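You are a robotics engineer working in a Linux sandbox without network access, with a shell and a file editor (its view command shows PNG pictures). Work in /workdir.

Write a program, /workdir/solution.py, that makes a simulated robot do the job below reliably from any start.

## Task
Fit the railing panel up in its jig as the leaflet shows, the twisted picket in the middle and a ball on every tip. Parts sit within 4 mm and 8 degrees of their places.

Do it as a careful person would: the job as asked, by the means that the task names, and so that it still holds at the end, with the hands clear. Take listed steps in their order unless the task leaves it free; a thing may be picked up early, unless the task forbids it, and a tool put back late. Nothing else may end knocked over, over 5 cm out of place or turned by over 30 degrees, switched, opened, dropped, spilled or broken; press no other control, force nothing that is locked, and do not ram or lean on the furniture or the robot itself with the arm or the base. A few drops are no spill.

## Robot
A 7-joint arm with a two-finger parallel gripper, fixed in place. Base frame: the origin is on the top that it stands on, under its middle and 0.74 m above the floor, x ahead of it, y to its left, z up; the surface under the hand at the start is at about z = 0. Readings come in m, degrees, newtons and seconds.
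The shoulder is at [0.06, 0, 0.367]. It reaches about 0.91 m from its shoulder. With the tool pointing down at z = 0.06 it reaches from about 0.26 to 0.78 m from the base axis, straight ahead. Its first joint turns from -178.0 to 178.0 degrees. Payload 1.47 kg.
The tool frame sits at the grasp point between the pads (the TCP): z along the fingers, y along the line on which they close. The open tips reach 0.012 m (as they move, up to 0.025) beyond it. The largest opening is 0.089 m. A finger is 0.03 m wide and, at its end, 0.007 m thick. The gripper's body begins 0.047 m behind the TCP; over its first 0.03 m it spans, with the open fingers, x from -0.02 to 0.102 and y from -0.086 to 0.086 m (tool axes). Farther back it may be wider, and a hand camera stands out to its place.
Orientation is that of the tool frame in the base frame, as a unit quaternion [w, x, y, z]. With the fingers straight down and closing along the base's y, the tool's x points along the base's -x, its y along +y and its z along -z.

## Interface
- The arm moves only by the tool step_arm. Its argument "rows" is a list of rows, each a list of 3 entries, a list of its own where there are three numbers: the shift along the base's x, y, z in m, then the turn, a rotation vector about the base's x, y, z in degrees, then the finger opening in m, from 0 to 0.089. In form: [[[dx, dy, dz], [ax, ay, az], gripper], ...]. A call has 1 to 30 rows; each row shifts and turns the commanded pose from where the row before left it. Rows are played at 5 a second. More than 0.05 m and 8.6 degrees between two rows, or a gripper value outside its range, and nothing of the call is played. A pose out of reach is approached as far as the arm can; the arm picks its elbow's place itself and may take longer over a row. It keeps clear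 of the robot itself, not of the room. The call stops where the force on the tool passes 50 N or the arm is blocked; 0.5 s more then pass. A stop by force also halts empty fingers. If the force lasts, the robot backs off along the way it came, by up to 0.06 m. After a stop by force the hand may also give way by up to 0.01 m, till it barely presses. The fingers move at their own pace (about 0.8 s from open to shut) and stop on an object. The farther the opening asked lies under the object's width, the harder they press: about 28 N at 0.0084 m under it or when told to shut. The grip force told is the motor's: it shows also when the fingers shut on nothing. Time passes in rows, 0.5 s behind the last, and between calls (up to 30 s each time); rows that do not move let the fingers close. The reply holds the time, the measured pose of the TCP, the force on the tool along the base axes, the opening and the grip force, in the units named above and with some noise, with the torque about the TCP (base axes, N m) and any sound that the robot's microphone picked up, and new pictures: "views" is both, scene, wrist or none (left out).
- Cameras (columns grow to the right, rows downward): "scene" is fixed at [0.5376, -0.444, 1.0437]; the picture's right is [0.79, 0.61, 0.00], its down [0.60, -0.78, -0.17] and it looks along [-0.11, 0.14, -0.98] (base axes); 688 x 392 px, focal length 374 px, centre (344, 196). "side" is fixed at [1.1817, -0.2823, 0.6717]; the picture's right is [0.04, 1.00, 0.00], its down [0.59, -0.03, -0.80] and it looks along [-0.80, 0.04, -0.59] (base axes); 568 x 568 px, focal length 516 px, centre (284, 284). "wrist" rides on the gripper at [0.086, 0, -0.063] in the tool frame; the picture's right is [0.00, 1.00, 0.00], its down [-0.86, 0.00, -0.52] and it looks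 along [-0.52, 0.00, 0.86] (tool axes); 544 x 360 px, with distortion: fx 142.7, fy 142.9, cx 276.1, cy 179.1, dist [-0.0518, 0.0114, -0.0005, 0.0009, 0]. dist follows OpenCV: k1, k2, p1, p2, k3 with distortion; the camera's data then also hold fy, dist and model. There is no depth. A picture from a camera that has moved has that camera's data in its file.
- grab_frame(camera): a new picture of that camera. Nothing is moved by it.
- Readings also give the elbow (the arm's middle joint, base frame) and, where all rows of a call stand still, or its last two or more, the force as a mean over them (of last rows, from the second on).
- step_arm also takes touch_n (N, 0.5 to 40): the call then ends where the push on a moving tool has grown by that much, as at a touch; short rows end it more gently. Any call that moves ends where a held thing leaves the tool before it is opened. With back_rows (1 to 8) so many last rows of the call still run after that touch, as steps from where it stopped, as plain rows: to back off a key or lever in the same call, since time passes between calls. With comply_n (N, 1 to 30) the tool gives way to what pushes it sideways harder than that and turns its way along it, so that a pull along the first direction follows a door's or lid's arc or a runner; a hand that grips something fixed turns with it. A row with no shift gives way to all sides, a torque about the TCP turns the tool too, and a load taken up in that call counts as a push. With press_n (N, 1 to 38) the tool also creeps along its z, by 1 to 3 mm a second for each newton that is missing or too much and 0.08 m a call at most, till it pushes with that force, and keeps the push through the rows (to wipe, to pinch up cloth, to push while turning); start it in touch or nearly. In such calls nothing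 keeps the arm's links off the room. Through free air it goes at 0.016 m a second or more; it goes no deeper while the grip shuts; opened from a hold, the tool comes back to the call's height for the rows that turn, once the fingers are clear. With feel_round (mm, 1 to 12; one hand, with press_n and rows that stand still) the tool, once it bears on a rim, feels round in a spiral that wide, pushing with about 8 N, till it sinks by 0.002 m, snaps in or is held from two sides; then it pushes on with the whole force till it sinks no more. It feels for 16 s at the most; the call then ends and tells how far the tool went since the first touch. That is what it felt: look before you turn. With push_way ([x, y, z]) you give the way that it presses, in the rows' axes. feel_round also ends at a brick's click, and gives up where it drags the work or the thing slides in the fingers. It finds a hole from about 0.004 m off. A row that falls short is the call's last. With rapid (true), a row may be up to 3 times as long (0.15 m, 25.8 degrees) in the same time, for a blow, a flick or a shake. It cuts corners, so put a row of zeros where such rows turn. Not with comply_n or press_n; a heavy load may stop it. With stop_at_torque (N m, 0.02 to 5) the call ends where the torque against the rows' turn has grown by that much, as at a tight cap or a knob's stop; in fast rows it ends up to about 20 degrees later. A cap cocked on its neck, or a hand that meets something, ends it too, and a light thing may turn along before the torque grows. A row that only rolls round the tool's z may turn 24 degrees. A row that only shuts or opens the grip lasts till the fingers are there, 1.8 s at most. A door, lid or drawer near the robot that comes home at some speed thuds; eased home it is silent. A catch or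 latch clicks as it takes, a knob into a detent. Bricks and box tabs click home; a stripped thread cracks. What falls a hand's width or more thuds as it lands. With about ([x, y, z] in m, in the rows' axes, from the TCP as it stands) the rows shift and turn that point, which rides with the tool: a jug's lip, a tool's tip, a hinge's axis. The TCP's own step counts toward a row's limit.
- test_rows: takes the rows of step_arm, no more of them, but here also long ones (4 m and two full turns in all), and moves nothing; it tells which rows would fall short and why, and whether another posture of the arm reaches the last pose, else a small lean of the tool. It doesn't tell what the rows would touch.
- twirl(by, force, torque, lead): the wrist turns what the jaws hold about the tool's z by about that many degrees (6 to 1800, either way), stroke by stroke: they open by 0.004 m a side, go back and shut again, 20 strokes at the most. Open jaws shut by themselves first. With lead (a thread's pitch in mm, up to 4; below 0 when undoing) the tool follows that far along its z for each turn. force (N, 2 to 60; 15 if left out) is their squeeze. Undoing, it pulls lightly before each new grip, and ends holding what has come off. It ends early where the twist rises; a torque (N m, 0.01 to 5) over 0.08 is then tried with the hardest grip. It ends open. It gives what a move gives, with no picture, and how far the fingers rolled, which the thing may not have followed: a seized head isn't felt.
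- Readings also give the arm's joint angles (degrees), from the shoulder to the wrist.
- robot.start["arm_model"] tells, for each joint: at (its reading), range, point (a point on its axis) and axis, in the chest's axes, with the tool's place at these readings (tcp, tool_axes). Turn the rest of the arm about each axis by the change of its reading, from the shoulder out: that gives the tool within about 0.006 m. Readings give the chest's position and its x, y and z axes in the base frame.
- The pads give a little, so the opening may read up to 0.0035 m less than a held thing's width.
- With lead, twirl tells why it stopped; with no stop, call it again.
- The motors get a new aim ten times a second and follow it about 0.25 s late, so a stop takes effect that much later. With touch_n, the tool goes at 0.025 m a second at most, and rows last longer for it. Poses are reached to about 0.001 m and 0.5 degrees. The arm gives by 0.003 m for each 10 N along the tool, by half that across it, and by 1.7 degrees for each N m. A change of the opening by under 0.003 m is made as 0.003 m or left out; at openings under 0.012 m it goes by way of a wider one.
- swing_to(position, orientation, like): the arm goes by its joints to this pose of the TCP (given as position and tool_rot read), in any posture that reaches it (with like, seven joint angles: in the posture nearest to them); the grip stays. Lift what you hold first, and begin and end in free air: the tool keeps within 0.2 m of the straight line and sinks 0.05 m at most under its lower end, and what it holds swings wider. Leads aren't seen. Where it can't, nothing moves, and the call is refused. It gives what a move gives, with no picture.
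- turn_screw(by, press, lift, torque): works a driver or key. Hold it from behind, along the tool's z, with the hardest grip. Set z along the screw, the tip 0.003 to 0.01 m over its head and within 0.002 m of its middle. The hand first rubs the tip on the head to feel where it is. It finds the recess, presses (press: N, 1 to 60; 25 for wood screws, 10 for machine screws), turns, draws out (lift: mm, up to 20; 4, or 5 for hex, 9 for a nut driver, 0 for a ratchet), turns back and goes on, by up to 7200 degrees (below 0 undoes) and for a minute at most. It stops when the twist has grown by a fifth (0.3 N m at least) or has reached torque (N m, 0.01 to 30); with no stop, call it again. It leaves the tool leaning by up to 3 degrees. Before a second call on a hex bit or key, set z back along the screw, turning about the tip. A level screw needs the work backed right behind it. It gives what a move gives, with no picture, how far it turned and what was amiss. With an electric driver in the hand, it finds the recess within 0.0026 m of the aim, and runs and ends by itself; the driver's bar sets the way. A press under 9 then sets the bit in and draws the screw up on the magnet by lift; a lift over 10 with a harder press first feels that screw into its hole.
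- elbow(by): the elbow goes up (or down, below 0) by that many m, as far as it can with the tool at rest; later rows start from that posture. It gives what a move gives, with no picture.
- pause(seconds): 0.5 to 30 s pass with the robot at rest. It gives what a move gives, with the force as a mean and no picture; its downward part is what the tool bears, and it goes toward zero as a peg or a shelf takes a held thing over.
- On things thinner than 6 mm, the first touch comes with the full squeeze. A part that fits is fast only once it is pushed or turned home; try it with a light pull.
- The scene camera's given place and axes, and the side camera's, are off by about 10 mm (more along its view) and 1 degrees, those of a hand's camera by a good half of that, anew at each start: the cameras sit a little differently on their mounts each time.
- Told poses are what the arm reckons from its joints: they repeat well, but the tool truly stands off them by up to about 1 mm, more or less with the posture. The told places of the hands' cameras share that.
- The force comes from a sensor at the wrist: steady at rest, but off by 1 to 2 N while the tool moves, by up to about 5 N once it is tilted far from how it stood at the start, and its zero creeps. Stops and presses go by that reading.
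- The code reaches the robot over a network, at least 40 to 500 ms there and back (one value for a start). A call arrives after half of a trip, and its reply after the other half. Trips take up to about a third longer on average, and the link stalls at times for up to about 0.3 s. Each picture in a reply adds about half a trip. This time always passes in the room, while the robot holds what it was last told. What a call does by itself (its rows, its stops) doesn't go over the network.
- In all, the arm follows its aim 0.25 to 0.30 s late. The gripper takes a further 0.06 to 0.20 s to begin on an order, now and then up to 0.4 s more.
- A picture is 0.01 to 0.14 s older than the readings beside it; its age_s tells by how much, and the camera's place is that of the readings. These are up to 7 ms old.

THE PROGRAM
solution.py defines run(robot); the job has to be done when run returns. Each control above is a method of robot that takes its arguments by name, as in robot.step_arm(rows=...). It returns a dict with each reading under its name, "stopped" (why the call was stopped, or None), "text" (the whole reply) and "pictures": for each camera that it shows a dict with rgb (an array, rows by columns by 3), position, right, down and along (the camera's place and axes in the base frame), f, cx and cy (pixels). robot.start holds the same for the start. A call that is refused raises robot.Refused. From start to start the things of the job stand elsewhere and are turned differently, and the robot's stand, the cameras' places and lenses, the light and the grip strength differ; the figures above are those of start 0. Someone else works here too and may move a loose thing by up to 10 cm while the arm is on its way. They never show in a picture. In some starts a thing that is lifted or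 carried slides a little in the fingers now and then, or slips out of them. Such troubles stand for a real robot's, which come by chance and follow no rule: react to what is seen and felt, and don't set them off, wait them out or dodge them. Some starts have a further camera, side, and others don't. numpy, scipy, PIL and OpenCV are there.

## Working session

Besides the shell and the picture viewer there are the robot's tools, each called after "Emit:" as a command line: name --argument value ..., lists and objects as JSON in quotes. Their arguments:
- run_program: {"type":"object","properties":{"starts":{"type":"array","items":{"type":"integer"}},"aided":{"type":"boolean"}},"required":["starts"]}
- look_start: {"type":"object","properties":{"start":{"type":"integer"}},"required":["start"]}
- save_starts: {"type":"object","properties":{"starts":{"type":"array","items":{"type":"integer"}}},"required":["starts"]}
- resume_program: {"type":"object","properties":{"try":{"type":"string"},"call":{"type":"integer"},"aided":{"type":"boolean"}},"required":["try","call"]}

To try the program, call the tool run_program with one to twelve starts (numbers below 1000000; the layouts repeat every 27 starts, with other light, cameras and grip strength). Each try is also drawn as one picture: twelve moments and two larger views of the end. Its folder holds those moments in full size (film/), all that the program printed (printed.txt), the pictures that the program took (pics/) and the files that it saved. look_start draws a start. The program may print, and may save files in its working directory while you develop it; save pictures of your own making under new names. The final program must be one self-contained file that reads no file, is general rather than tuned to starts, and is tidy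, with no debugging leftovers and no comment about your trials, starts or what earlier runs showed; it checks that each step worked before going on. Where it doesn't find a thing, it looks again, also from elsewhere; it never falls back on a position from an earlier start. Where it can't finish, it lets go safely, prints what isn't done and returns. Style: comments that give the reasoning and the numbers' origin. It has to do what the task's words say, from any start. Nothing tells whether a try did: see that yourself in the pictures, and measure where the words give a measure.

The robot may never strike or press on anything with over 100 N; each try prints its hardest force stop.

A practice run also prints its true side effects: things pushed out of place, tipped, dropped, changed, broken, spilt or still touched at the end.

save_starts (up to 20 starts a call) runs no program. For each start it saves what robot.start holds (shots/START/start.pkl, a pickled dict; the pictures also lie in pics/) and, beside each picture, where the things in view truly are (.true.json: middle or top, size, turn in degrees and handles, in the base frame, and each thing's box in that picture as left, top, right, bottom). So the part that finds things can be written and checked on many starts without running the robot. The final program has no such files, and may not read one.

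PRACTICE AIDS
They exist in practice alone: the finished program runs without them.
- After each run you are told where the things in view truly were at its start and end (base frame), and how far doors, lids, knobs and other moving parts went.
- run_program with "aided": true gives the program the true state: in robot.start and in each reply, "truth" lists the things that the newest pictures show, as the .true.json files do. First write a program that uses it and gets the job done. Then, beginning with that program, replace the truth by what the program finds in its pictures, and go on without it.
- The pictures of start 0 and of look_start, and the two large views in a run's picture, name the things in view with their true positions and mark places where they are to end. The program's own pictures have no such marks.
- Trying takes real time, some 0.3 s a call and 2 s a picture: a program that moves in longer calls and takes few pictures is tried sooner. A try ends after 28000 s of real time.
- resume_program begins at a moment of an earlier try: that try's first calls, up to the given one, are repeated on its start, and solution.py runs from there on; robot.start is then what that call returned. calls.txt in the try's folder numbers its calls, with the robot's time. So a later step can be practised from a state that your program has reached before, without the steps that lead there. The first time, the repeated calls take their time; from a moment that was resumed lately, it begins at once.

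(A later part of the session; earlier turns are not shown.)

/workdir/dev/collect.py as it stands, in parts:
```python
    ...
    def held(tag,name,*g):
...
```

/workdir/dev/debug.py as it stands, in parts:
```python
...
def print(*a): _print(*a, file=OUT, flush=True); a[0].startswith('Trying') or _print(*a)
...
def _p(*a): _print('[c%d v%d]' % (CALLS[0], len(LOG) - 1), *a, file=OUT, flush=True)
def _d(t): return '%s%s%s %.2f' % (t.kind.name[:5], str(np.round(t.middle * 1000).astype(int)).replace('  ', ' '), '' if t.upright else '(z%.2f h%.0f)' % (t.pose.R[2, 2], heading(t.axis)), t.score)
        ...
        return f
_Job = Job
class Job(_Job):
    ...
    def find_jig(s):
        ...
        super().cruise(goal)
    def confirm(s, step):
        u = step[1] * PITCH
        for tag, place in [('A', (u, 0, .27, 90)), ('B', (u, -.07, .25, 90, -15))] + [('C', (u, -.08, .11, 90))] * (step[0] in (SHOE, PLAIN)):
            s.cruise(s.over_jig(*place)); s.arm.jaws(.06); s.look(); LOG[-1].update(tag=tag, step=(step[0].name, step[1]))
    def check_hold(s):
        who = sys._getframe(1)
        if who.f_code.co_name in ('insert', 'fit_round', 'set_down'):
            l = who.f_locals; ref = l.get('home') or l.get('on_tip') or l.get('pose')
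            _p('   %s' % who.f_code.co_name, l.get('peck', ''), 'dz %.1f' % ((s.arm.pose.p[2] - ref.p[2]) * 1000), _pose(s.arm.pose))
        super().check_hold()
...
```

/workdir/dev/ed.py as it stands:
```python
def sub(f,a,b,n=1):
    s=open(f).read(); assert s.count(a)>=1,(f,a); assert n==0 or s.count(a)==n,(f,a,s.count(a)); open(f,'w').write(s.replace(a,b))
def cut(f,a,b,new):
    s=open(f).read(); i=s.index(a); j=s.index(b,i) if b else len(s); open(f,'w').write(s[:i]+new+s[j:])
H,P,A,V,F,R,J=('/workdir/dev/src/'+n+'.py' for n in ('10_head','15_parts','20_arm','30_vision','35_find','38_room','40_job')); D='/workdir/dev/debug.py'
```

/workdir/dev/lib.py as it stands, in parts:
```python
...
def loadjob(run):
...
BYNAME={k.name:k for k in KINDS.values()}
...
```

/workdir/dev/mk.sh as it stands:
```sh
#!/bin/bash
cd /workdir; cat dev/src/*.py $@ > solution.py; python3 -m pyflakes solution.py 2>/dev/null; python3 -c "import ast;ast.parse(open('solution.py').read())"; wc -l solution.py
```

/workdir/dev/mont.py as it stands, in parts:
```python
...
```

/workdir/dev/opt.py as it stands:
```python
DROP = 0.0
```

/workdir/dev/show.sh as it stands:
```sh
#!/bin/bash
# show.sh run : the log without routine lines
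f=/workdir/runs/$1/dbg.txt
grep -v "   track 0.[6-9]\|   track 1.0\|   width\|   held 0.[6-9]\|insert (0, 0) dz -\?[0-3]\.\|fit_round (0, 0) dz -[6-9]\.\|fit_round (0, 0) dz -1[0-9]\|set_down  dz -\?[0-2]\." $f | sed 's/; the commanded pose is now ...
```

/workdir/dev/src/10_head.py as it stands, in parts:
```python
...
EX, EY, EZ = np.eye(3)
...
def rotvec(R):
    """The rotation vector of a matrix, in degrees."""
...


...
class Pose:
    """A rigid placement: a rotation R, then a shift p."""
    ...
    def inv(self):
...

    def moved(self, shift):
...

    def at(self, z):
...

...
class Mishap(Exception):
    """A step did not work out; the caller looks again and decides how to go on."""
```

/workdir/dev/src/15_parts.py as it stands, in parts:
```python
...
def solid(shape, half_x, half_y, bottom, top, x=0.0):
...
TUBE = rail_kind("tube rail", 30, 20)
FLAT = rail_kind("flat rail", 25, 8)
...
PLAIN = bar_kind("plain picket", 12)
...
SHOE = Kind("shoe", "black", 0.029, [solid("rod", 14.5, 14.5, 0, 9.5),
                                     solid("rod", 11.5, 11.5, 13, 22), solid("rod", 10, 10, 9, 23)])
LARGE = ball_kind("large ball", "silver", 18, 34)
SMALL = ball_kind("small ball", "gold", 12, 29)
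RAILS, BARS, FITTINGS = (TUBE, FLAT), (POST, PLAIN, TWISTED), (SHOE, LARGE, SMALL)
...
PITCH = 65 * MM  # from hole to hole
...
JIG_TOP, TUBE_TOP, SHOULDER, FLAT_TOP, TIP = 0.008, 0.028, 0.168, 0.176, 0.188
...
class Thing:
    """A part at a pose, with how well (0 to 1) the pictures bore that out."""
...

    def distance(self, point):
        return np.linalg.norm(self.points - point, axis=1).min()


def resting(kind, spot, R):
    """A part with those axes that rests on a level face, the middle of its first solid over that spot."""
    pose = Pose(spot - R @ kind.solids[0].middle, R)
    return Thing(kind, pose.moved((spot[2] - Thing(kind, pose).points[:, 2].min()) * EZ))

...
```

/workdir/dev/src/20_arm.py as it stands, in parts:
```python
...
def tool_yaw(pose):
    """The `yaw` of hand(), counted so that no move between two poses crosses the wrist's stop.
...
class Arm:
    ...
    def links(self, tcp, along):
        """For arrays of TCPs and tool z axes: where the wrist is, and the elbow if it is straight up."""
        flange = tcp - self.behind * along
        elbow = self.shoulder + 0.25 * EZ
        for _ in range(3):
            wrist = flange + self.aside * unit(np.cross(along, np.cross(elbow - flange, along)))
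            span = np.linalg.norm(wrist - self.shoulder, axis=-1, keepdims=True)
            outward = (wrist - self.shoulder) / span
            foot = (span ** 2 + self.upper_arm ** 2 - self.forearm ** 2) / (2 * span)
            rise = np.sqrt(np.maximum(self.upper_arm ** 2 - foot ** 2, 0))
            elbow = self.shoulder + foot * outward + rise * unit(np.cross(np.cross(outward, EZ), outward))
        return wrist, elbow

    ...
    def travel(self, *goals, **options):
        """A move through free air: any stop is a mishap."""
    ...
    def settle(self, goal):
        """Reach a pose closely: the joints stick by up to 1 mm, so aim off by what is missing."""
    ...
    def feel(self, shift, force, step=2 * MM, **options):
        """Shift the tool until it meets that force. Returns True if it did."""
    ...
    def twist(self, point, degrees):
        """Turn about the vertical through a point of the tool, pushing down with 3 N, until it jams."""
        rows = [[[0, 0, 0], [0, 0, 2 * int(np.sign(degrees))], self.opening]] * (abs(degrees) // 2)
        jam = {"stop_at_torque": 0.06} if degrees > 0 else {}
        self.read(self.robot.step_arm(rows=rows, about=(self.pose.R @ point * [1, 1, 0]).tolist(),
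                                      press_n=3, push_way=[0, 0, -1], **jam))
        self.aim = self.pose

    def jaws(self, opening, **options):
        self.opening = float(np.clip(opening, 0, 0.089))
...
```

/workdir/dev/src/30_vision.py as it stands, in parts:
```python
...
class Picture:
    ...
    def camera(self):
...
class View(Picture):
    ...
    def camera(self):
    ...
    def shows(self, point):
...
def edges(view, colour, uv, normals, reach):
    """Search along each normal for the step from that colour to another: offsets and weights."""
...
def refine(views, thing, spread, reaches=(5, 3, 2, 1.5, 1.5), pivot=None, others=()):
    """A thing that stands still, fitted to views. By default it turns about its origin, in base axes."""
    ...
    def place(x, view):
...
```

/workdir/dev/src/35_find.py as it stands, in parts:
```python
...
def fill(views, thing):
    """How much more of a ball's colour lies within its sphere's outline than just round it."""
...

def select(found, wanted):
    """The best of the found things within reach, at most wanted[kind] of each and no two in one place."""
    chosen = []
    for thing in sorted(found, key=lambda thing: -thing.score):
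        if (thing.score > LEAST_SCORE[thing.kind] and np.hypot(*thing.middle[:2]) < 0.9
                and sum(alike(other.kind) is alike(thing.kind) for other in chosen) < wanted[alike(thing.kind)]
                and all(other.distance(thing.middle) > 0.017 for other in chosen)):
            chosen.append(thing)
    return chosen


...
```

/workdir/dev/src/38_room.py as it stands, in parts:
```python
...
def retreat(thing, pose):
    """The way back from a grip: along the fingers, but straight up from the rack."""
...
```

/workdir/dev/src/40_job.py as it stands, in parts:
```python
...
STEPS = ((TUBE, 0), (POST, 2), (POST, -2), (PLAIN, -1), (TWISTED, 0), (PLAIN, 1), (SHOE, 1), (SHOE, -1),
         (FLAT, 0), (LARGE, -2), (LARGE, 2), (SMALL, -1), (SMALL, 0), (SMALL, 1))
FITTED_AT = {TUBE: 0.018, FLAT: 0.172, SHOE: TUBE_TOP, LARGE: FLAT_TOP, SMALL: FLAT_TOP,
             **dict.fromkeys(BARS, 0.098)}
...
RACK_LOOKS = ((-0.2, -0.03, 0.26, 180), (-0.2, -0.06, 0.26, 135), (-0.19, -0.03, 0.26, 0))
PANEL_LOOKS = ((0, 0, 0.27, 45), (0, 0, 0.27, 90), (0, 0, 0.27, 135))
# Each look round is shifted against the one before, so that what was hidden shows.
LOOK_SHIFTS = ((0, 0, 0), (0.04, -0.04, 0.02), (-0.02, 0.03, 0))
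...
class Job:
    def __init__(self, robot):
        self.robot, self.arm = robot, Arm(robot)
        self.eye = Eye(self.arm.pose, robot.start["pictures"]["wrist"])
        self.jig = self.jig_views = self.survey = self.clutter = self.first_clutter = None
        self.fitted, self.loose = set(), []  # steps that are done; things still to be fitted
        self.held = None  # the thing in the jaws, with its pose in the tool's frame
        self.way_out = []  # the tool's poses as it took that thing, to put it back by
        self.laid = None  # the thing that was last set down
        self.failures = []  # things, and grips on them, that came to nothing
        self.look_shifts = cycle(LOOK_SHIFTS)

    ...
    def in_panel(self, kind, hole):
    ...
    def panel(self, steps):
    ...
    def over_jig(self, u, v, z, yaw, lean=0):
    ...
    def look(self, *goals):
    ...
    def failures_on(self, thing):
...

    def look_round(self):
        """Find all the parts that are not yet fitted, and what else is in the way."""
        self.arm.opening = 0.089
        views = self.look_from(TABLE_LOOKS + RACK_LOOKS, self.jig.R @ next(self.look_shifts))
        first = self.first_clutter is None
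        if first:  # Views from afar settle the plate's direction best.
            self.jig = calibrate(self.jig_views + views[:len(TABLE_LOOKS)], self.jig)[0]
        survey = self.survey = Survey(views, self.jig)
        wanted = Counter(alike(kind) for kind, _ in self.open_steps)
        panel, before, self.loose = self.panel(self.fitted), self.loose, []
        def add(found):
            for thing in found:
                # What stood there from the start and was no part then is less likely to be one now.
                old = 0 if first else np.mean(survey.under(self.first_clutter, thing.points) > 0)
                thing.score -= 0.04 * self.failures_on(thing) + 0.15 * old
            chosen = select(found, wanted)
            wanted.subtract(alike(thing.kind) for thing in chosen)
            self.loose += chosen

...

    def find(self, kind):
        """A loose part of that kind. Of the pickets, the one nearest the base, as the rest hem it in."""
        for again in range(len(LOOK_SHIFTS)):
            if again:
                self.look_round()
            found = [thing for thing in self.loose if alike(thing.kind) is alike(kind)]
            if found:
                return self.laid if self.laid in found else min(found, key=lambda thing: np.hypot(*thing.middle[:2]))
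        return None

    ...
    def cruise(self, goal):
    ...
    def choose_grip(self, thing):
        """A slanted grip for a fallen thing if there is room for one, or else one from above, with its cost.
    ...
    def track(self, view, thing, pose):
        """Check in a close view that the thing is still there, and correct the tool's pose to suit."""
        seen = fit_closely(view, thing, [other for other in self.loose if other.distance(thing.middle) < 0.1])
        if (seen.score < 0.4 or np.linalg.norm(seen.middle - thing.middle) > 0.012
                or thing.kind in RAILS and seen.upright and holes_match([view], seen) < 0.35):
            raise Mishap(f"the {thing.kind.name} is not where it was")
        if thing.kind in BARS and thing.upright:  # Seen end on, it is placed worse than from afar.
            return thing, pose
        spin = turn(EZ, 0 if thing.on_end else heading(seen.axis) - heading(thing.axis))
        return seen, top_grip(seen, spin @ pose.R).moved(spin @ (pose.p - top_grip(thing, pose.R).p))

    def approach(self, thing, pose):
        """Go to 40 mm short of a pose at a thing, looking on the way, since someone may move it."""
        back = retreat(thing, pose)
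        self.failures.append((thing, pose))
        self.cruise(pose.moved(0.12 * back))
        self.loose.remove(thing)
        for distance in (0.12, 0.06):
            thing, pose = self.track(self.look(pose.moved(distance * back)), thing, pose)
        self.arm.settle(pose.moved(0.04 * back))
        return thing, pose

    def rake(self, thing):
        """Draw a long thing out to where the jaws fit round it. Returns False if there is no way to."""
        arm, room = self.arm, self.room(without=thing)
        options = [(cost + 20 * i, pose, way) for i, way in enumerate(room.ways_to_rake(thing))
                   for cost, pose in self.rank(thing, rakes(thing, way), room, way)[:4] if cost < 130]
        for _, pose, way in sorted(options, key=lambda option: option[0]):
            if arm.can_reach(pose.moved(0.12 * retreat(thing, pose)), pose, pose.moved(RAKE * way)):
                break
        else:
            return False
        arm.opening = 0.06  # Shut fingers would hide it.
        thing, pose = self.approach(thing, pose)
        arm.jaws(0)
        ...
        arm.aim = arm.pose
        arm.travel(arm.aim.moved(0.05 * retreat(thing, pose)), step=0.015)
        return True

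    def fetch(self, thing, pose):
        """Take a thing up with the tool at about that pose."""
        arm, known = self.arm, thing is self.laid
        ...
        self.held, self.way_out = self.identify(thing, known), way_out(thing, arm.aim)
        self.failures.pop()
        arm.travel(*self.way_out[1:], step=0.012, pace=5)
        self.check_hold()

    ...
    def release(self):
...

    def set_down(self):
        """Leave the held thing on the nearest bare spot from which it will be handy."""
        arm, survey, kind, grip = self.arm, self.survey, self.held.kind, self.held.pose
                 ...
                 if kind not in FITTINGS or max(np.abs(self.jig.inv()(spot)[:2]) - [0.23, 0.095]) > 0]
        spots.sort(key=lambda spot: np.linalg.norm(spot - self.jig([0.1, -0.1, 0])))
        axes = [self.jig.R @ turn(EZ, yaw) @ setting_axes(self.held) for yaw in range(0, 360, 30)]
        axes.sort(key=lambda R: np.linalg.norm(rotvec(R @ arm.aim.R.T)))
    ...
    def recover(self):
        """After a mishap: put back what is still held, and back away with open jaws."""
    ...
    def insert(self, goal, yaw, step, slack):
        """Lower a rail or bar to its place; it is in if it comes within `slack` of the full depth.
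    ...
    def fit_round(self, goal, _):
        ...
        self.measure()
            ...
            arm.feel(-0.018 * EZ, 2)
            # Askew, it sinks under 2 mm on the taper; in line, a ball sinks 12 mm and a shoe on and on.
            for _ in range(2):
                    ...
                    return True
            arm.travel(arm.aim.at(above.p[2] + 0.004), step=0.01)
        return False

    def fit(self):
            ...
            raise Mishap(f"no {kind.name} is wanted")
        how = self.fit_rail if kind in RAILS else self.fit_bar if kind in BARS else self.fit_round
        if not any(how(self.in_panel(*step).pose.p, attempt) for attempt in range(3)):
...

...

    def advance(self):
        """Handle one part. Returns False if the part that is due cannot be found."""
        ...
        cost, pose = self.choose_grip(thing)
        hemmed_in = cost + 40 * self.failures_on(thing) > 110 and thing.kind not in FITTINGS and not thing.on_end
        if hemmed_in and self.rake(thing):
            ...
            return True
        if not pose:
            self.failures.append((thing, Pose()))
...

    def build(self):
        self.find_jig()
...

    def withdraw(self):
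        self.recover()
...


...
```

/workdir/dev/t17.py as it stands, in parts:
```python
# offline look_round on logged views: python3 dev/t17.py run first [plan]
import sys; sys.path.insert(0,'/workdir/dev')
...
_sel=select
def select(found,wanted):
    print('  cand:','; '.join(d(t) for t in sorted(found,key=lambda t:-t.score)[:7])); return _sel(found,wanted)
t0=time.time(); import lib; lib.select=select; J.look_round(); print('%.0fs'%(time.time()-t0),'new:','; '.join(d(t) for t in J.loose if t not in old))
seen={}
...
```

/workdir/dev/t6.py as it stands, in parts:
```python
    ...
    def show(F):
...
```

```bash
cd /workdir; python3 - <<'E'
import sys; sys.path.insert(0,'dev')
from ed import *
cut(J,'''        back = retreat(thing, pose)
        self.failures''','''    def rake''','''        self.failures.append((thing, pose))
        self.cruise(pose.moved(0.12 * retreat(thing, pose)))
        self.loose.remove(thing)
        for distance in (0.12, 0.06):
            thing, pose = self.track(self.look(pose.moved(distance * retreat(thing, pose))), thing, pose)
        self.arm.settle(pose.moved(0.04 * retreat(thing, pose)))
        return thing, pose

''')
sub(J,'''        if (seen.score < 0.4 or''','''        # Between the fingers a silver ball scores as little as 0.3; bare table scores under 0.1.
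        if (seen.score < 0.22 or''')
sub(J,'''        self.failures.pop()
''','''        self.failures = [(failed, grip) for failed, grip in self.failures if failed.distance(thing.middle) > 0.02]
''')
sub(J,'''        arm.travel(arm.aim.moved(0.05 * retreat(thing, pose)), step=0.015)
        return True''','''        arm.travel(arm.aim.moved(0.05 * retreat(thing, pose)), step=0.015)
        self.look_round()
        return True''')
cut(J,'''            # Askew, it sinks under''','''            arm.travel(arm.aim.at(above.p[2] + 0.004)''','''            # Askew, it sinks 2 to 3 mm on the taper; in line, a ball sinks 12 mm and a shoe on and on.
            while tool_yaw(arm.pose) < tool_yaw(on_tip) + 105 and next(turns, False):
                if arm.pose.p[2] > on_tip.p[2] - 0.006:
                    arm.twist(self.held.pose.p, tool_yaw(on_tip) + 110 - tool_yaw(arm.pose))
                    arm.twist(self.held.pose.p, -4)
                # A shoe is led down as far as the hand can follow; it slides the rest.
                arm.feel((on_tip.p[2] - 0.05 - arm.aim.p[2]) * EZ, 7)
                self.check_hold()
                if arm.pose.p[2] < on_tip.p[2] - 0.008:
                    return True
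''')
sub(J,'''            while tool_yaw(arm.pose) < tool_yaw(on_tip) + 105 and next(turns, False):
                if arm.pose.p[2] > on_tip.p[2] - 0.006:
                    arm.twist(self.held.pose.p, tool_yaw(on_tip) + 110 - tool_yaw(arm.pose))
''','''            for _ in range(3):
                left = 110 - rotvec(arm.pose.R @ on_tip.R.T)[2]
                if left < 10:
                    break
                if arm.pose.p[2] > on_tip.p[2] - 0.006 and any(
                        arm.twist(self.held.pose.p, left / 2) for _ in range(2)):
''')
sub(A,'''        rows = [[[0, 0, 0], [0, 0, 2 * int(np.sign(degrees))], self.opening]] * (abs(degrees) // 2)''','''        rows = [[[0, 0, 0], [0, 0, 2 * int(np.sign(degrees))], self.opening]] * int(abs(degrees) / 2)''')
sub(A,'''push_way=[0, 0, -1], **jam))
        self.aim = self.pose
''','''push_way=[0, 0, -1], **jam))
        self.aim = self.pose
        return bool(self.reply["stopped"])
''')
sub(A,'''pushing down with 3 N, until it jams."""''','''pushing down with 3 N. Returns True if it jams."""''')
sub(F,'''def select(found, wanted):
    """The best of the found things within reach, at most wanted[kind] of each and no two in one place."""''','''def select(found, wanted, known):
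    """The best of the found things within reach, at most wanted[kind] of each and no two in one place."""''')
sub(F,'''all(other.distance(thing.middle) > 0.017 for other in chosen)):''','''not any(other.meets(thing.middle) for other in known + chosen)):''')
sub(P,'''    def distance(self, point):
        return np.linalg.norm(self.points - point, axis=1).min()
''','''    def distance(self, point):
        return np.linalg.norm(self.points - point, axis=1).min()

    def meets(self, point):
        """Whether the point lies within 4 mm of the box round its first solid."""
        _, middle, half = self.kind.solids[0]
        return np.all(np.abs(self.pose.inv()(point) - middle) < half + 0.004)
''')
sub(J,'select(found, wanted)','select(found, wanted, self.loose + panel[1:])')
sub(J,'''    def look_round(self):
        """Find all the parts that are not yet fitted, and what else is in the way."""''','''    def look_round(self, credit=0.0):
        """Find all the parts that are not yet fitted, and what else is in the way.

        `credit` is added to the scores: what is accepted on credit is still checked from close by.
        """''')
sub(J,'thing.score -= 0.04 * self.failures_on(thing) + 0.15 * old','thing.score += credit - 0.03 * self.failures_on(thing) - 0.15 * old')
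sub(J,'''        for again in range(len(LOOK_SHIFTS)):
            if again:
                self.look_round()
''','''        for credit in (None, 0, 0.08, 0.16):
            if credit is not None:
                self.look_round(credit)
''')
sub(J,'''    def set_down(self):
        """Leave the held thing on the nearest bare spot from which it will be handy."""''','''    def set_down(self, avoid=None):
        """Leave the held thing on the nearest bare spot from which it will be handy, well off `avoid`."""''')
sub(J,'''        spots.sort(key=lambda spot: np.linalg.norm(spot - self.jig([0.1, -0.1, 0])))
''','''        spots = [spot for spot in spots if not avoid or avoid.distance(spot) > 0.12]
        # The arm works best up to 0.62 m from its base.
        here = arm.aim(self.held.middle) * [1, 1, 0]
        here *= min(1, 0.62 / np.linalg.norm(here))
        spots.sort(key=lambda spot: np.linalg.norm(spot - here))
''')
cut(J,'''        hemmed_in = cost''','''        if not pose:''','''        if cost + 40 * self.failures_on(thing) > 110 and not (thing.kind in BARS and thing.on_end):
            if thing.kind not in FITTINGS and self.rake(thing) or self.clear_round(thing):
                return True
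''')
sub(J,'''    def advance(self):''','''    def clear_round(self, thing):
        """Move away the nearest part that hems a thing in. Returns False if there is none to move."""
        for other in sorted(self.loose, key=lambda other: thing.distance(other.middle)):
            if other is not thing and other.kind in FITTINGS and thing.distance(other.middle) < 0.1:
                cost, pose = self.choose_grip(other)
                if cost < 100:
                    self.fetch(other, pose)
                    self.set_down(avoid=thing)
                    return True
        return False

    def advance(self):''')
sub('dev/t17.py','def select(found,wanted):','def select(found,wanted,k):'); sub('dev/t17.py','_sel(found,wanted)','_sel(found,wanted,k)')
sub(D,"    def check_hold(s):","""    def set_down(s, avoid=None):
        t0 = time.process_time(); super().set_down(avoid); _p('LAID %.0fs' % (time.process_time() - t0), _d(s.laid))
    def check_hold(s):""")
E
sed -n '/def fit_round/,/def fit(self)/p' dev/src/40_job.py; python3 dev/t17.py 028_start3 45 | tail -3 | cut -c1-300; cat > dev/t18.py <<'E'
# panel checks: support of each step's part in its confirm views, and of the same part at empty holes
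import sys; sys.path.insert(0,'/workdir/dev')
from lib import *
for run in sys.argv[1:]:
    L,mk,eye,jig=loadjob(run)
    def inp(k,h): return Thing(k,jig@Pose([PITCH*h,0,FITTED_AT[k]]))
    rows={}
    for i,l in enumerate(L):
        if l['tag'] in 'ABC' and len(l['tag'])==1:
            v=mk(l); fit=[(BYNAME[n],h) for n,h in l['fitted']]; st=(BYNAME[l['step'][0]],l['step'][1])
            def sc(k,h):
                t=inp(k,h); others=[inp(*s) for s in fit if s!=(k,h) and s[0] is not TUBE and (k in BARS or k in RAILS or s[1]!=h) and not(k in RAILS and s[0] in BARS)]
                r=refine([v],t,[1.5,1.5,1,.7*(k in BARS),.7*(k in BARS),0],(3,2,1.5),None,others)
                return '%.2f'%r.score+('/%.2f'%fill([v],t) if k in(LARGE,SMALL) else '')
            nxt=[s for s in STEPS if s not in fit and abs(s[1]-st[1])<=1 and (s[0] in BARS and (TUBE,0) in fit or s[0] is SHOE and (PLAIN,s[1]) in fit or s[0] is FLAT and st[0] is SHOE or s[0] in(LARGE,SMALL) and (FLAT,0) in fit)]
            rows.setdefault((st[0].name,st[1]),[]).append(l['tag']+' '+sc(*st)+' ('+' '.join(s[0].name[:4]+' '+sc(*s) for s in nxt[:2])+')')
    for k,r in rows.items(): print(run,k,' '.join(r))
E
python3 dev/t18.py 028_start0 028_start3
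```

```text
    def fit_round(self, goal, _):
        """Put a shoe or ball on a tip. Its hole is square: turn it under a light push until it drops."""
        arm, tip = self.arm, Pose(goal).at(TIP).p
        self.cruise(self.holding(tip + 0.065 * EZ, 30))
        self.measure()
        on_tip = self.holding(tip, 30)
        for peck in PECKS[:5]:
            above = on_tip.moved(self.jig.R @ [*(2 * MM * np.array(peck)), 0.006])
            arm.settle(above)
            arm.feel(-0.018 * EZ, 2)
            # Askew, it sinks 2 to 3 mm on the taper; in line, a ball sinks 12 mm and a shoe on and on.
            for _ in range(3):
                left = 110 - rotvec(arm.pose.R @ on_tip.R.T)[2]
                if left < 10:
                    break
                if arm.pose.p[2] > on_tip.p[2] - 0.006 and any(
                        arm.twist(self.held.pose.p, left / 2) for _ in range(2)):
                    arm.twist(self.held.pose.p, -4)
                # A shoe is led down as far as the hand can follow; it slides the rest.
                arm.feel((on_tip.p[2] - 0.05 - arm.aim.p[2]) * EZ, 7)
                self.check_hold()
                if arm.pose.p[2] < on_tip.p[2] - 0.008:
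                    return True
            arm.travel(arm.aim.at(above.p[2] + 0.004), step=0.01)
        return False

    def fit(self):
  cand: plain[ 456 -203    6](z0.00 h177) 0.70; plain[ 456 -203    6](z0.00 h177) 0.70; twist[ 456 -203    8](z0.00 h177) 0.69; twist[ 456 -203    8](z0.00 h177) 0.69; plain[970  86  15](z0.02 h90) 0.50; twist[976  89   8](z0.00 h91) 0.38; plain[ 338 -222    6](z0.00 h6) 0.18
  cand: 
7s new: plain[ 456 -203    6](z0.00 h177) 0.70
028_start0 ('tube rail', 0) A 0.69 (plai 0.12 twis 0.10) B 0.69 (plai 0.11 twis 0.09)
028_start0 ('end post', 2) A 0.66 (plai 0.17) B 0.72 (plai 0.08)
028_start0 ('end post', -2) A 0.63 (plai 0.18) B 0.74 (plai 0.06)
028_start0 ('plain picket', -1) A 0.62 (twis 0.14 shoe 0.31) B 0.71 (twis 0.10 shoe 0.35) C 0.67 (twis 0.04 shoe 0.20)
028_start0 ('twisted picket', 0) A 0.57 (plai 0.11 shoe 0.21) B 0.65 (plai 0.10 shoe 0.33)
028_start0 ('plain picket', 1) A 0.62 (shoe 0.21) B 0.69 (shoe 0.33) C 0.63 (shoe 0.16)
028_start0 ('shoe', 1) A 0.83 (flat 0.18) B 0.72 (flat 0.15) C 0.69 (flat 0.00)
028_start0 ('shoe', -1) A 0.64 (flat 0.18) B 0.66 (flat 0.15) C 0.60 (flat 0.00)
028_start0 ('flat rail', 0) A 0.57 (smal 0.06/0.00 smal 0.07/0.00) B 0.64 (smal 0.04/0.01 smal 0.12/0.00)
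028_start0 ('large ball', -2) A 0.77/0.74 (smal 0.06/0.00) B 0.53/0.24 (smal 0.05/0.00)
028_start3 ('tube rail', 0) A 0.68 (plai 0.10 twis 0.12) B 0.79 (plai 0.17 twis 0.17)
028_start3 ('end post', 2) A 0.62 (plai 0.20) B 0.69 (plai 0.12)
028_start3 ('end post', -2) A 0.65 (plai 0.16) B 0.77 (plai 0.17)
028_start3 ('plain picket', -1) A 0.64 (twis 0.21 shoe 0.31) B 0.73 (twis 0.17 shoe 0.34) C 0.67 (twis 0.00 shoe 0.27)
028_start3 ('twisted picket', 0) A 0.60 (plai 0.23 shoe 0.34) B 0.67 (plai 0.13 shoe 0.40)
```

```bash
cd /workdir; cat > dev/t19.py <<'E'
# panel checks from the look-round views
import sys; sys.path.insert(0,'/workdir/dev')
from lib import *
from collections import defaultdict
res=defaultdict(list)
for run in sys.argv[1:]:
    L,mk,eye,jig=loadjob(run)
    def inp(k,h): return Thing(k,jig@Pose([PITCH*h,0,FITTED_AT[k]]))
    idx=[i for i,l in enumerate(L) if l['tag']=='look_round'][::8]
    for i in idx[:14]:
        vs=[mk(l) for l in L[i:i+8]]; fit=[(BYNAME[n],h) for n,h in L[i]['fitted']]
        op=[s for s in STEPS if s not in fit]
        for st in fit+op[:2]:
            t=inp(*st); k=st[0]
            others=[inp(*s) for s in fit if s!=st and s[0] in BARS and s[1]!=st[1] and k not in RAILS]
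            use=sorted([v for v in vs if v.shows(t.middle)],key=lambda v:np.linalg.norm(v.camera.p-t.middle))[:4]
            r=refine(use,t,[1.5,1.5,1,.7*(k in BARS),.7*(k in BARS),0],(3,2,1.5),None,others)
            res[k.name,st in fit].append(r.score)
for k in sorted(res): print(k,len(res[k]),np.percentile(res[k],[0,25,50,100]).round(2).tolist())
E
python3 dev/t19.py 028_start0 028_start3
```

```text
('end post', False) 7 [0.08, 0.11, 0.12, 0.28]
('end post', True) 44 [0.3, 0.39, 0.6, 0.74]
('flat rail', True) 9 [0.39, 0.48, 0.48, 0.54]
('large ball', False) 11 [0.17, 0.18, 0.19, 0.25]
('large ball', True) 7 [0.61, 0.64, 0.68, 0.76]
('plain picket', False) 13 [0.14, 0.17, 0.19, 0.22]
('plain picket', True) 31 [0.15, 0.22, 0.33, 0.61]
('shoe', False) 9 [0.22, 0.23, 0.26, 0.33]
('shoe', True) 18 [0.22, 0.36, 0.6, 0.71]
('small ball', False) 7 [0.08, 0.08, 0.08, 0.1]
('tube rail', False) 3 [0.09, 0.09, 0.1, 0.1]
('tube rail', True) 24 [0.27, 0.41, 0.44, 0.63]
('twisted picket', False) 4 [0.13, 0.15, 0.2, 0.25]
('twisted picket', True) 18 [0.11, 0.28, 0.34, 0.51]
```

```bash
cd /workdir; python3 - <<'E'
import sys; sys.path.insert(0,'dev')
from ed import *
sub(J,'''PANEL_LOOKS = ((0, 0, 0.27, 45), (0, 0, 0.27, 90), (0, 0, 0.27, 135))
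''','''PLACE_LOOKS = ((0, 0.27, 90), (-0.07, 0.25, 90, -15))  # level with a hole
''')
sub(J,'''        self.laid = None  # the thing that was last set down
''','''        self.laid = None  # the thing that was last set down
        self.under_way = None  # the step that has been begun and is not yet seen to be done
''')
cut(J,'''        how = self.fit_rail''','''    def clear_round''','''        self.under_way = step
        how = self.fit_rail if kind in RAILS else self.fit_bar if kind in BARS else self.fit_round
        if not any(how(self.in_panel(*step).pose.p, attempt) for attempt in range(3)):
            raise Mishap(f"the {kind.name} does not go in")
        self.fitted.add(step)
        self.release()
        self.confirm(step)

    def confirm(self, step):
        self.under_way = step
        self.inspect(step)
        if step not in self.fitted:
            raise Mishap(f"the {step[0].name} is not in its place")
        self.under_way = None

''')
sub(J,'''    def find(self, kind):''','''    def inspect(self, step):
        """Look at a step's place and note whether its part is in. Returns the part if it is perched there."""
        (kind, hole), thing, views = step, self.in_panel(*step), []
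        others = [bar for bar in self.panel(self.fitted - {step}) if bar.kind in BARS and kind not in RAILS
                  and not bar.meets(thing.pose.at(0.1).p)]
        self.arm.opening = 0.06
        self.fitted.add(step)
        for place in PLACE_LOOKS:
            self.cruise(self.over_jig(PITCH * hole, *place))
            views.append(self.look())
            if is_in_place(views[-1], thing, others):
                return None
        self.fitted.discard(step)
        return perched(views, thing, others)

    def find(self, kind):''')
sub(F,'''def select(found''','''def is_in_place(view, thing, others):
    """Whether a view shows a part of the panel where it belongs. A bar leans a little until the rail is on."""
    lean = 0.7 * (thing.kind in BARS)
    seen = refine([view], thing, [1.5, 1.5, 1, lean, lean, 0], (3, 2, 1.5), others=others)
    # An empty place scores up to 0.25, or 0.4 for a shoe, whose rim is in line with the tube's edges.
    return (seen.score > (0.5 if thing.kind is SHOE else 0.38)
            and np.linalg.norm(seen.middle - thing.middle) < (0.007 if lean else 0.0035))


def perched(views, thing, others):
    """A fitting, or the flat rail, that sits on top of the tips and has not gone down; or None."""
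    if thing.kind not in (*FITTINGS, FLAT):
        return None
    guesses = [Thing(thing.kind, thing.pose.at(TIP + height)) for height in (-0.007, -0.002, 0.003)]
    seen = max((refine(views, guess, [2, 2, 2, 3, 3, 0], others=others) for guess in guesses),
               key=lambda found: found.score)
    return seen if seen.score > 0.45 else None


def select(found''')
cut(J,'''    def build(self):''','''    def withdraw''','''    def take_stock(self):
        """After a mishap. A part that fell over its place may have gone in, or be perched there."""
        self.recover()
        self.laid = self.under_way and self.inspect(self.under_way)
        if self.under_way in self.fitted:
            self.under_way = None
        self.look_round()
        if self.laid:
            self.loose.append(self.laid)

    def build(self):
        self.find_jig()
        self.look_round()
        troubled = False
        # The panel takes 14 parts; the rest of the rounds are for moving parts and for mishaps.
        for _ in range(60):
            try:
                if troubled:
                    self.take_stock()
                troubled = False
                if not self.open_steps:
                    # The balls only sit on their tips: see that none has been brushed off since.
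                    for step in STEPS[-5:]:
                        self.confirm(step)
                    return
                if not self.advance():
                    return
            except Mishap as mishap:
                print("Trying again:", mishap)
                troubled = True

''')
cut(D,'    def confirm(s, step):','    def set_down','')
sub(D,'_Job = Job','''_iip = is_in_place
def is_in_place(view, thing, others):
    lean = 0.7 * (thing.kind in BARS); seen = refine([view], thing, [1.5, 1.5, 1, lean, lean, 0], (3, 2, 1.5), others=others); ok = _iip(view, thing, others)
    _p('   inplace' if ok else '   NOT IN PLACE', '%.2f' % seen.score, thing.kind.name, (seen.middle - thing.middle) * 1000); return ok
_Job = Job''')
sub('dev/show.sh','   width\\|','   width\\|   inplace 0.[5-9]\\|   inplace 1\\|')
E
dev/mk.sh dev/opt.py dev/debug.py
```

```text
1836 solution.py
```

Emit:
run_program --starts '[0,3,10,23]' --aided true

```text
start 0: the program ran to its end; ended at 606 s after 359 calls; force stops 0; side effects: none; picture: runs/029_start0/film.png
truly, at the start (base frame, m): punched tube rail middle [0.419, -0.363, 0.01], turned -4.0 degrees; punched flat rail middle [0.392, -0.468, 0.013], turned -5.0 degrees; end post middle [0.17, -0.374, 0.098], turned 0.0 degrees; end post middle [0.17, -0.324, 0.098], turned 0.0 degrees; plain picket middle [0.17, -0.274, 0.094], turned 0.0 degrees; twisted picket middle [0.17, -0.224, 0.094], turned 0.0 degrees; plain picket middle [0.17, -0.174, 0.094], turned 0.0 degrees; cast picket shoe middle [0.667, -0.453, 0.012], turned -28.0 degrees; cast picket shoe middle [0.735, -0.341, 0.012], turned -26.0 degrees; large ball finial middle [0.668, -0.294, 0.026], turned 10.0 degrees; small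 ball finial middle [0.598, -0.151, 0.02], turned 35.0 degrees; small ball finial middle [0.684, -0.232, 0.02], turned 11.0 degrees; small ball finial middle [0.711, -0.182, 0.02], turned 14.0 degrees; large ball finial middle [0.605, -0.421, 0.026], turned 6.0 degrees
truly, at the end (base frame, m): punched tube rail middle [0.43, -0.264, 0.018], turned 0.0 degrees; punched flat rail middle [0.392, -0.468, 0.013], turned -5.0 degrees; end post middle [0.17, -0.374, 0.098], turned 0.0 degrees; end post middle [0.051, -0.344, 0.01], turned -27.0 degrees; plain picket middle [0.17, -0.274, 0.094], turned 0.0 degrees; twisted picket middle [0.17, -0.224, 0.094], turned 0.0 degrees; plain picket middle [0.17, -0.174, 0.094], turned 0.0 degrees; cast picket shoe middle [0.667, -0.453, 0.012], turned -28.0 degrees; cast picket shoe middle [0.571, -0.365, 0.012], turned -31.0 degrees; large ball finial middle [0.53, -0.164, 0.026], turned 4.0 degrees; small ball finial middle [0.598, -0.151, 0.02], turned 35.0 degrees; small ball finial middle [0.684, -0.232, 0.02], turned 11.0 degrees; small ball finial middle [0.711, -0.182, 0.02], turned 14.0 degrees; large ball finial middle [0.605, -0.421, 0.026], turned 6.0 degrees
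Not fitted: end post, plain picket, twisted picket, plain picket, shoe, shoe, flat rail, large ball, large ball, small ball, small ball, small ball

start 3: the program ran to its end; ended at 2212 s after 1195 calls; force stops 0; side effects: pressed on wallx- with the arm or base; picture: runs/029_start3/film.png
truly, at the start (base frame, m): punched tube rail middle [0.386, -0.377, 0.01], turned -3.0 degrees; punched flat rail middle [0.346, -0.471, 0.011], turned -4.0 degrees; end post middle [0.17, -0.374, 0.098], turned 0.0 degrees; end post middle [0.17, -0.324, 0.098], turned 0.0 degrees; plain picket middle [0.17, -0.274, 0.094], turned 0.0 degrees; twisted picket middle [0.17, -0.224, 0.094], turned 0.0 degrees; plain picket middle [0.17, -0.174, 0.094], turned 0.0 degrees; cast picket shoe middle [0.572, -0.409, 0.012], turned 3.0 degrees; cast picket shoe middle [0.631, -0.461, 0.012], turned 8.0 degrees; large ball finial middle [0.674, -0.305, 0.026], turned 9.0 degrees; small ball finial middle [0.563, -0.114, 0.02], turned -14.0 degrees; small ball finial middle [0.752, -0.193, 0.02], turned 7.0 degrees; small ball finial middle [0.616, -0.169, 0.02], turned -17.0 degrees; large ball finial middle [0.747, -0.302, 0.026], turned 0.0 degrees
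truly, at the end (base frame, m): punched tube rail middle [0.43, -0.264, 0.018], turned 0.0 degrees; punched flat rail middle [0.43, -0.264, 0.172], turned 0.0 degrees; end post middle [0.3, -0.264, 0.098], turned 3.0 degrees; end post middle [0.56, -0.264, 0.098], turned 3.0 degrees; plain picket middle [0.495, -0.264, 0.098], turned 2.0 degrees; twisted picket middle [0.43, -0.264, 0.098], turned 2.0 degrees; plain picket middle [0.365, -0.264, 0.098], turned 3.0 degrees; cast picket shoe middle [0.495, -0.264, 0.04], turned -87.0 degrees; cast picket shoe middle [0.365, -0.265, 0.04], turned -87.0 degrees; large ball finial middle [0.56, -0.265, 0.202], turned -87.0 degrees; small ball finial middle [0.365, -0.265, 0.196], turned -88.0 degrees; small ball finial middle [0.614, -0.136, 0.012], turned 29.0 degrees; small ball finial middle [0.43, -0.265, 0.196], turned -88.0 degrees; large ball finial middle [0.3, -0.265, 0.202], turned -89.0 degrees
Not fitted: small ball

start 10: the program ran to its end; ended at 1206 s after 591 calls; force stops 0; side effects: none; picture: runs/029_start10/film.png
truly, at the start (base frame, m): punched tube rail middle [0.427, -0.347, 0.01], turned -4.0 degrees; punched flat rail middle [0.472, -0.422, 0.016], turned -4.0 degrees; end post middle [0.17, -0.374, 0.098], turned 0.0 degrees; end post middle [0.17, -0.324, 0.098], turned 0.0 degrees; plain picket middle [0.17, -0.274, 0.094], turned 0.0 degrees; twisted picket middle [0.17, -0.224, 0.094], turned 0.0 degrees; plain picket middle [0.17, -0.174, 0.094], turned 0.0 degrees; cast picket shoe middle [0.673, -0.384, 0.012], turned 0.0 degrees; cast picket shoe middle [0.742, -0.401, 0.012], turned -34.0 degrees; large ball finial middle [0.678, -0.294, 0.026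], turned 1.0 degrees; small ball finial middle [0.655, -0.213, 0.02], turned 0.0 degrees; small ball finial middle [0.752, -0.178, 0.02], turned -19.0 degrees; small ball finial middle [0.679, -0.137, 0.02], turned 0.0 degrees; large ball finial middle [0.761, -0.315, 0.026], turned -19.0 degrees; leaflet middle [0.421, -0.033, 0.133], turned 13.0 degrees
truly, at the end (base frame, m): punched tube rail middle [0.43, -0.264, 0.018], turned 0.0 degrees; punched flat rail middle [0.429, -0.264, 0.172], turned 0.0 degrees; end post middle [0.3, -0.265, 0.098], turned 1.0 degrees; end post middle [0.56, -0.264, 0.098], turned 1.0 degrees; plain picket middle [0.495, -0.264, 0.098], turned 1.0 degrees; twisted picket middle [0.429, -0.264, 0.098], turned 1.0 degrees; plain picket middle [0.365, -0.265, 0.098], turned 1.0 degrees; cast picket shoe middle [0.365, -0.265, 0.04], turned -89.0 degrees; cast picket shoe middle [0.495, -0.264, 0.04], turned -89.0 degrees; large ball finial middle [0.559, -0.264, 0.202], turned -87.0 degrees; small ball finial middle [0.365, -0.265, 0.196], turned -89.0 degrees; small ball finial middle [0.495, -0.265, 0.196], turned -89.0 degrees; small ball finial middle [0.429, -0.265, 0.196], turned -88.0 degrees; large ball finial middle [0.299, -0.265, 0.202], turned 1.0 degrees; leaflet middle [0.42, -0.022, 0.133], turned 14.0 degrees
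The panel is fitted up.

start 23: the program ran to its end; ended at 1404 s after 595 calls; force stops 0; side effects: pressed on wallx- with the arm or base; picture: runs/029_start23/film.png
truly, at the start (base frame, m): punched tube rail middle [0.466, -0.34, 0.01], turned 2.0 degrees; punched flat rail middle [0.518, -0.423, 0.016], turned 2.0 degrees; end post middle [0.17, -0.374, 0.098], turned 0.0 degrees; end post middle [0.17, -0.324, 0.098], turned 0.0 degrees; plain picket middle [0.17, -0.274, 0.094], turned 0.0 degrees; twisted picket middle [0.17, -0.224, 0.094], turned 0.0 degrees; plain picket middle [0.17, -0.174, 0.094], turned 0.0 degrees; cast picket shoe middle [0.655, -0.365, 0.012], turned -1.0 degrees; cast picket shoe middle [0.771, -0.364, 0.012], turned 12.0 degrees; large ball finial middle [0.671, -0.311, 0.026], turned -15.0 degrees; small ball finial middle [0.636, -0.201, 0.02], turned -28.0 degrees; small ball finial middle [0.723, -0.224, 0.02], turned 25.0 degrees; small ball finial middle [0.829, -0.211, 0.012], turned 61.0 degrees; large ball finial middle [0.78, -0.294, 0.026], turned -22.0 degrees
truly, at the end (base frame, m): punched tube rail middle [0.43, -0.264, 0.018], turned 0.0 degrees; punched flat rail middle [0.43, -0.264, 0.172], turned 0.0 degrees; end post middle [0.3, -0.264, 0.098], turned 2.0 degrees; end post middle [0.559, -0.265, 0.098], turned 0.0 degrees; plain picket middle [0.495, -0.264, 0.098], turned 2.0 degrees; twisted picket middle [0.43, -0.264, 0.098], turned 0.0 degrees; plain picket middle [0.365, -0.264, 0.098], turned 1.0 degrees; cast picket shoe middle [0.365, -0.264, 0.04], turned 1.0 degrees; cast picket shoe middle [0.495, -0.264, 0.04], turned 2.0 degrees; large ball finial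 middle [0.3, -0.264, 0.202], turned -86.0 degrees; small ball finial middle [0.636, -0.201, 0.02], turned -28.0 degrees; small ball finial middle [0.723, -0.224, 0.02], turned 25.0 degrees; small ball finial middle [0.628, -0.07, 0.02], turned -116.0 degrees; large ball finial middle [0.592, -0.112, 0.017], turned 177.0 degrees
Not fitted: large ball, small ball, small ball, small ball
```

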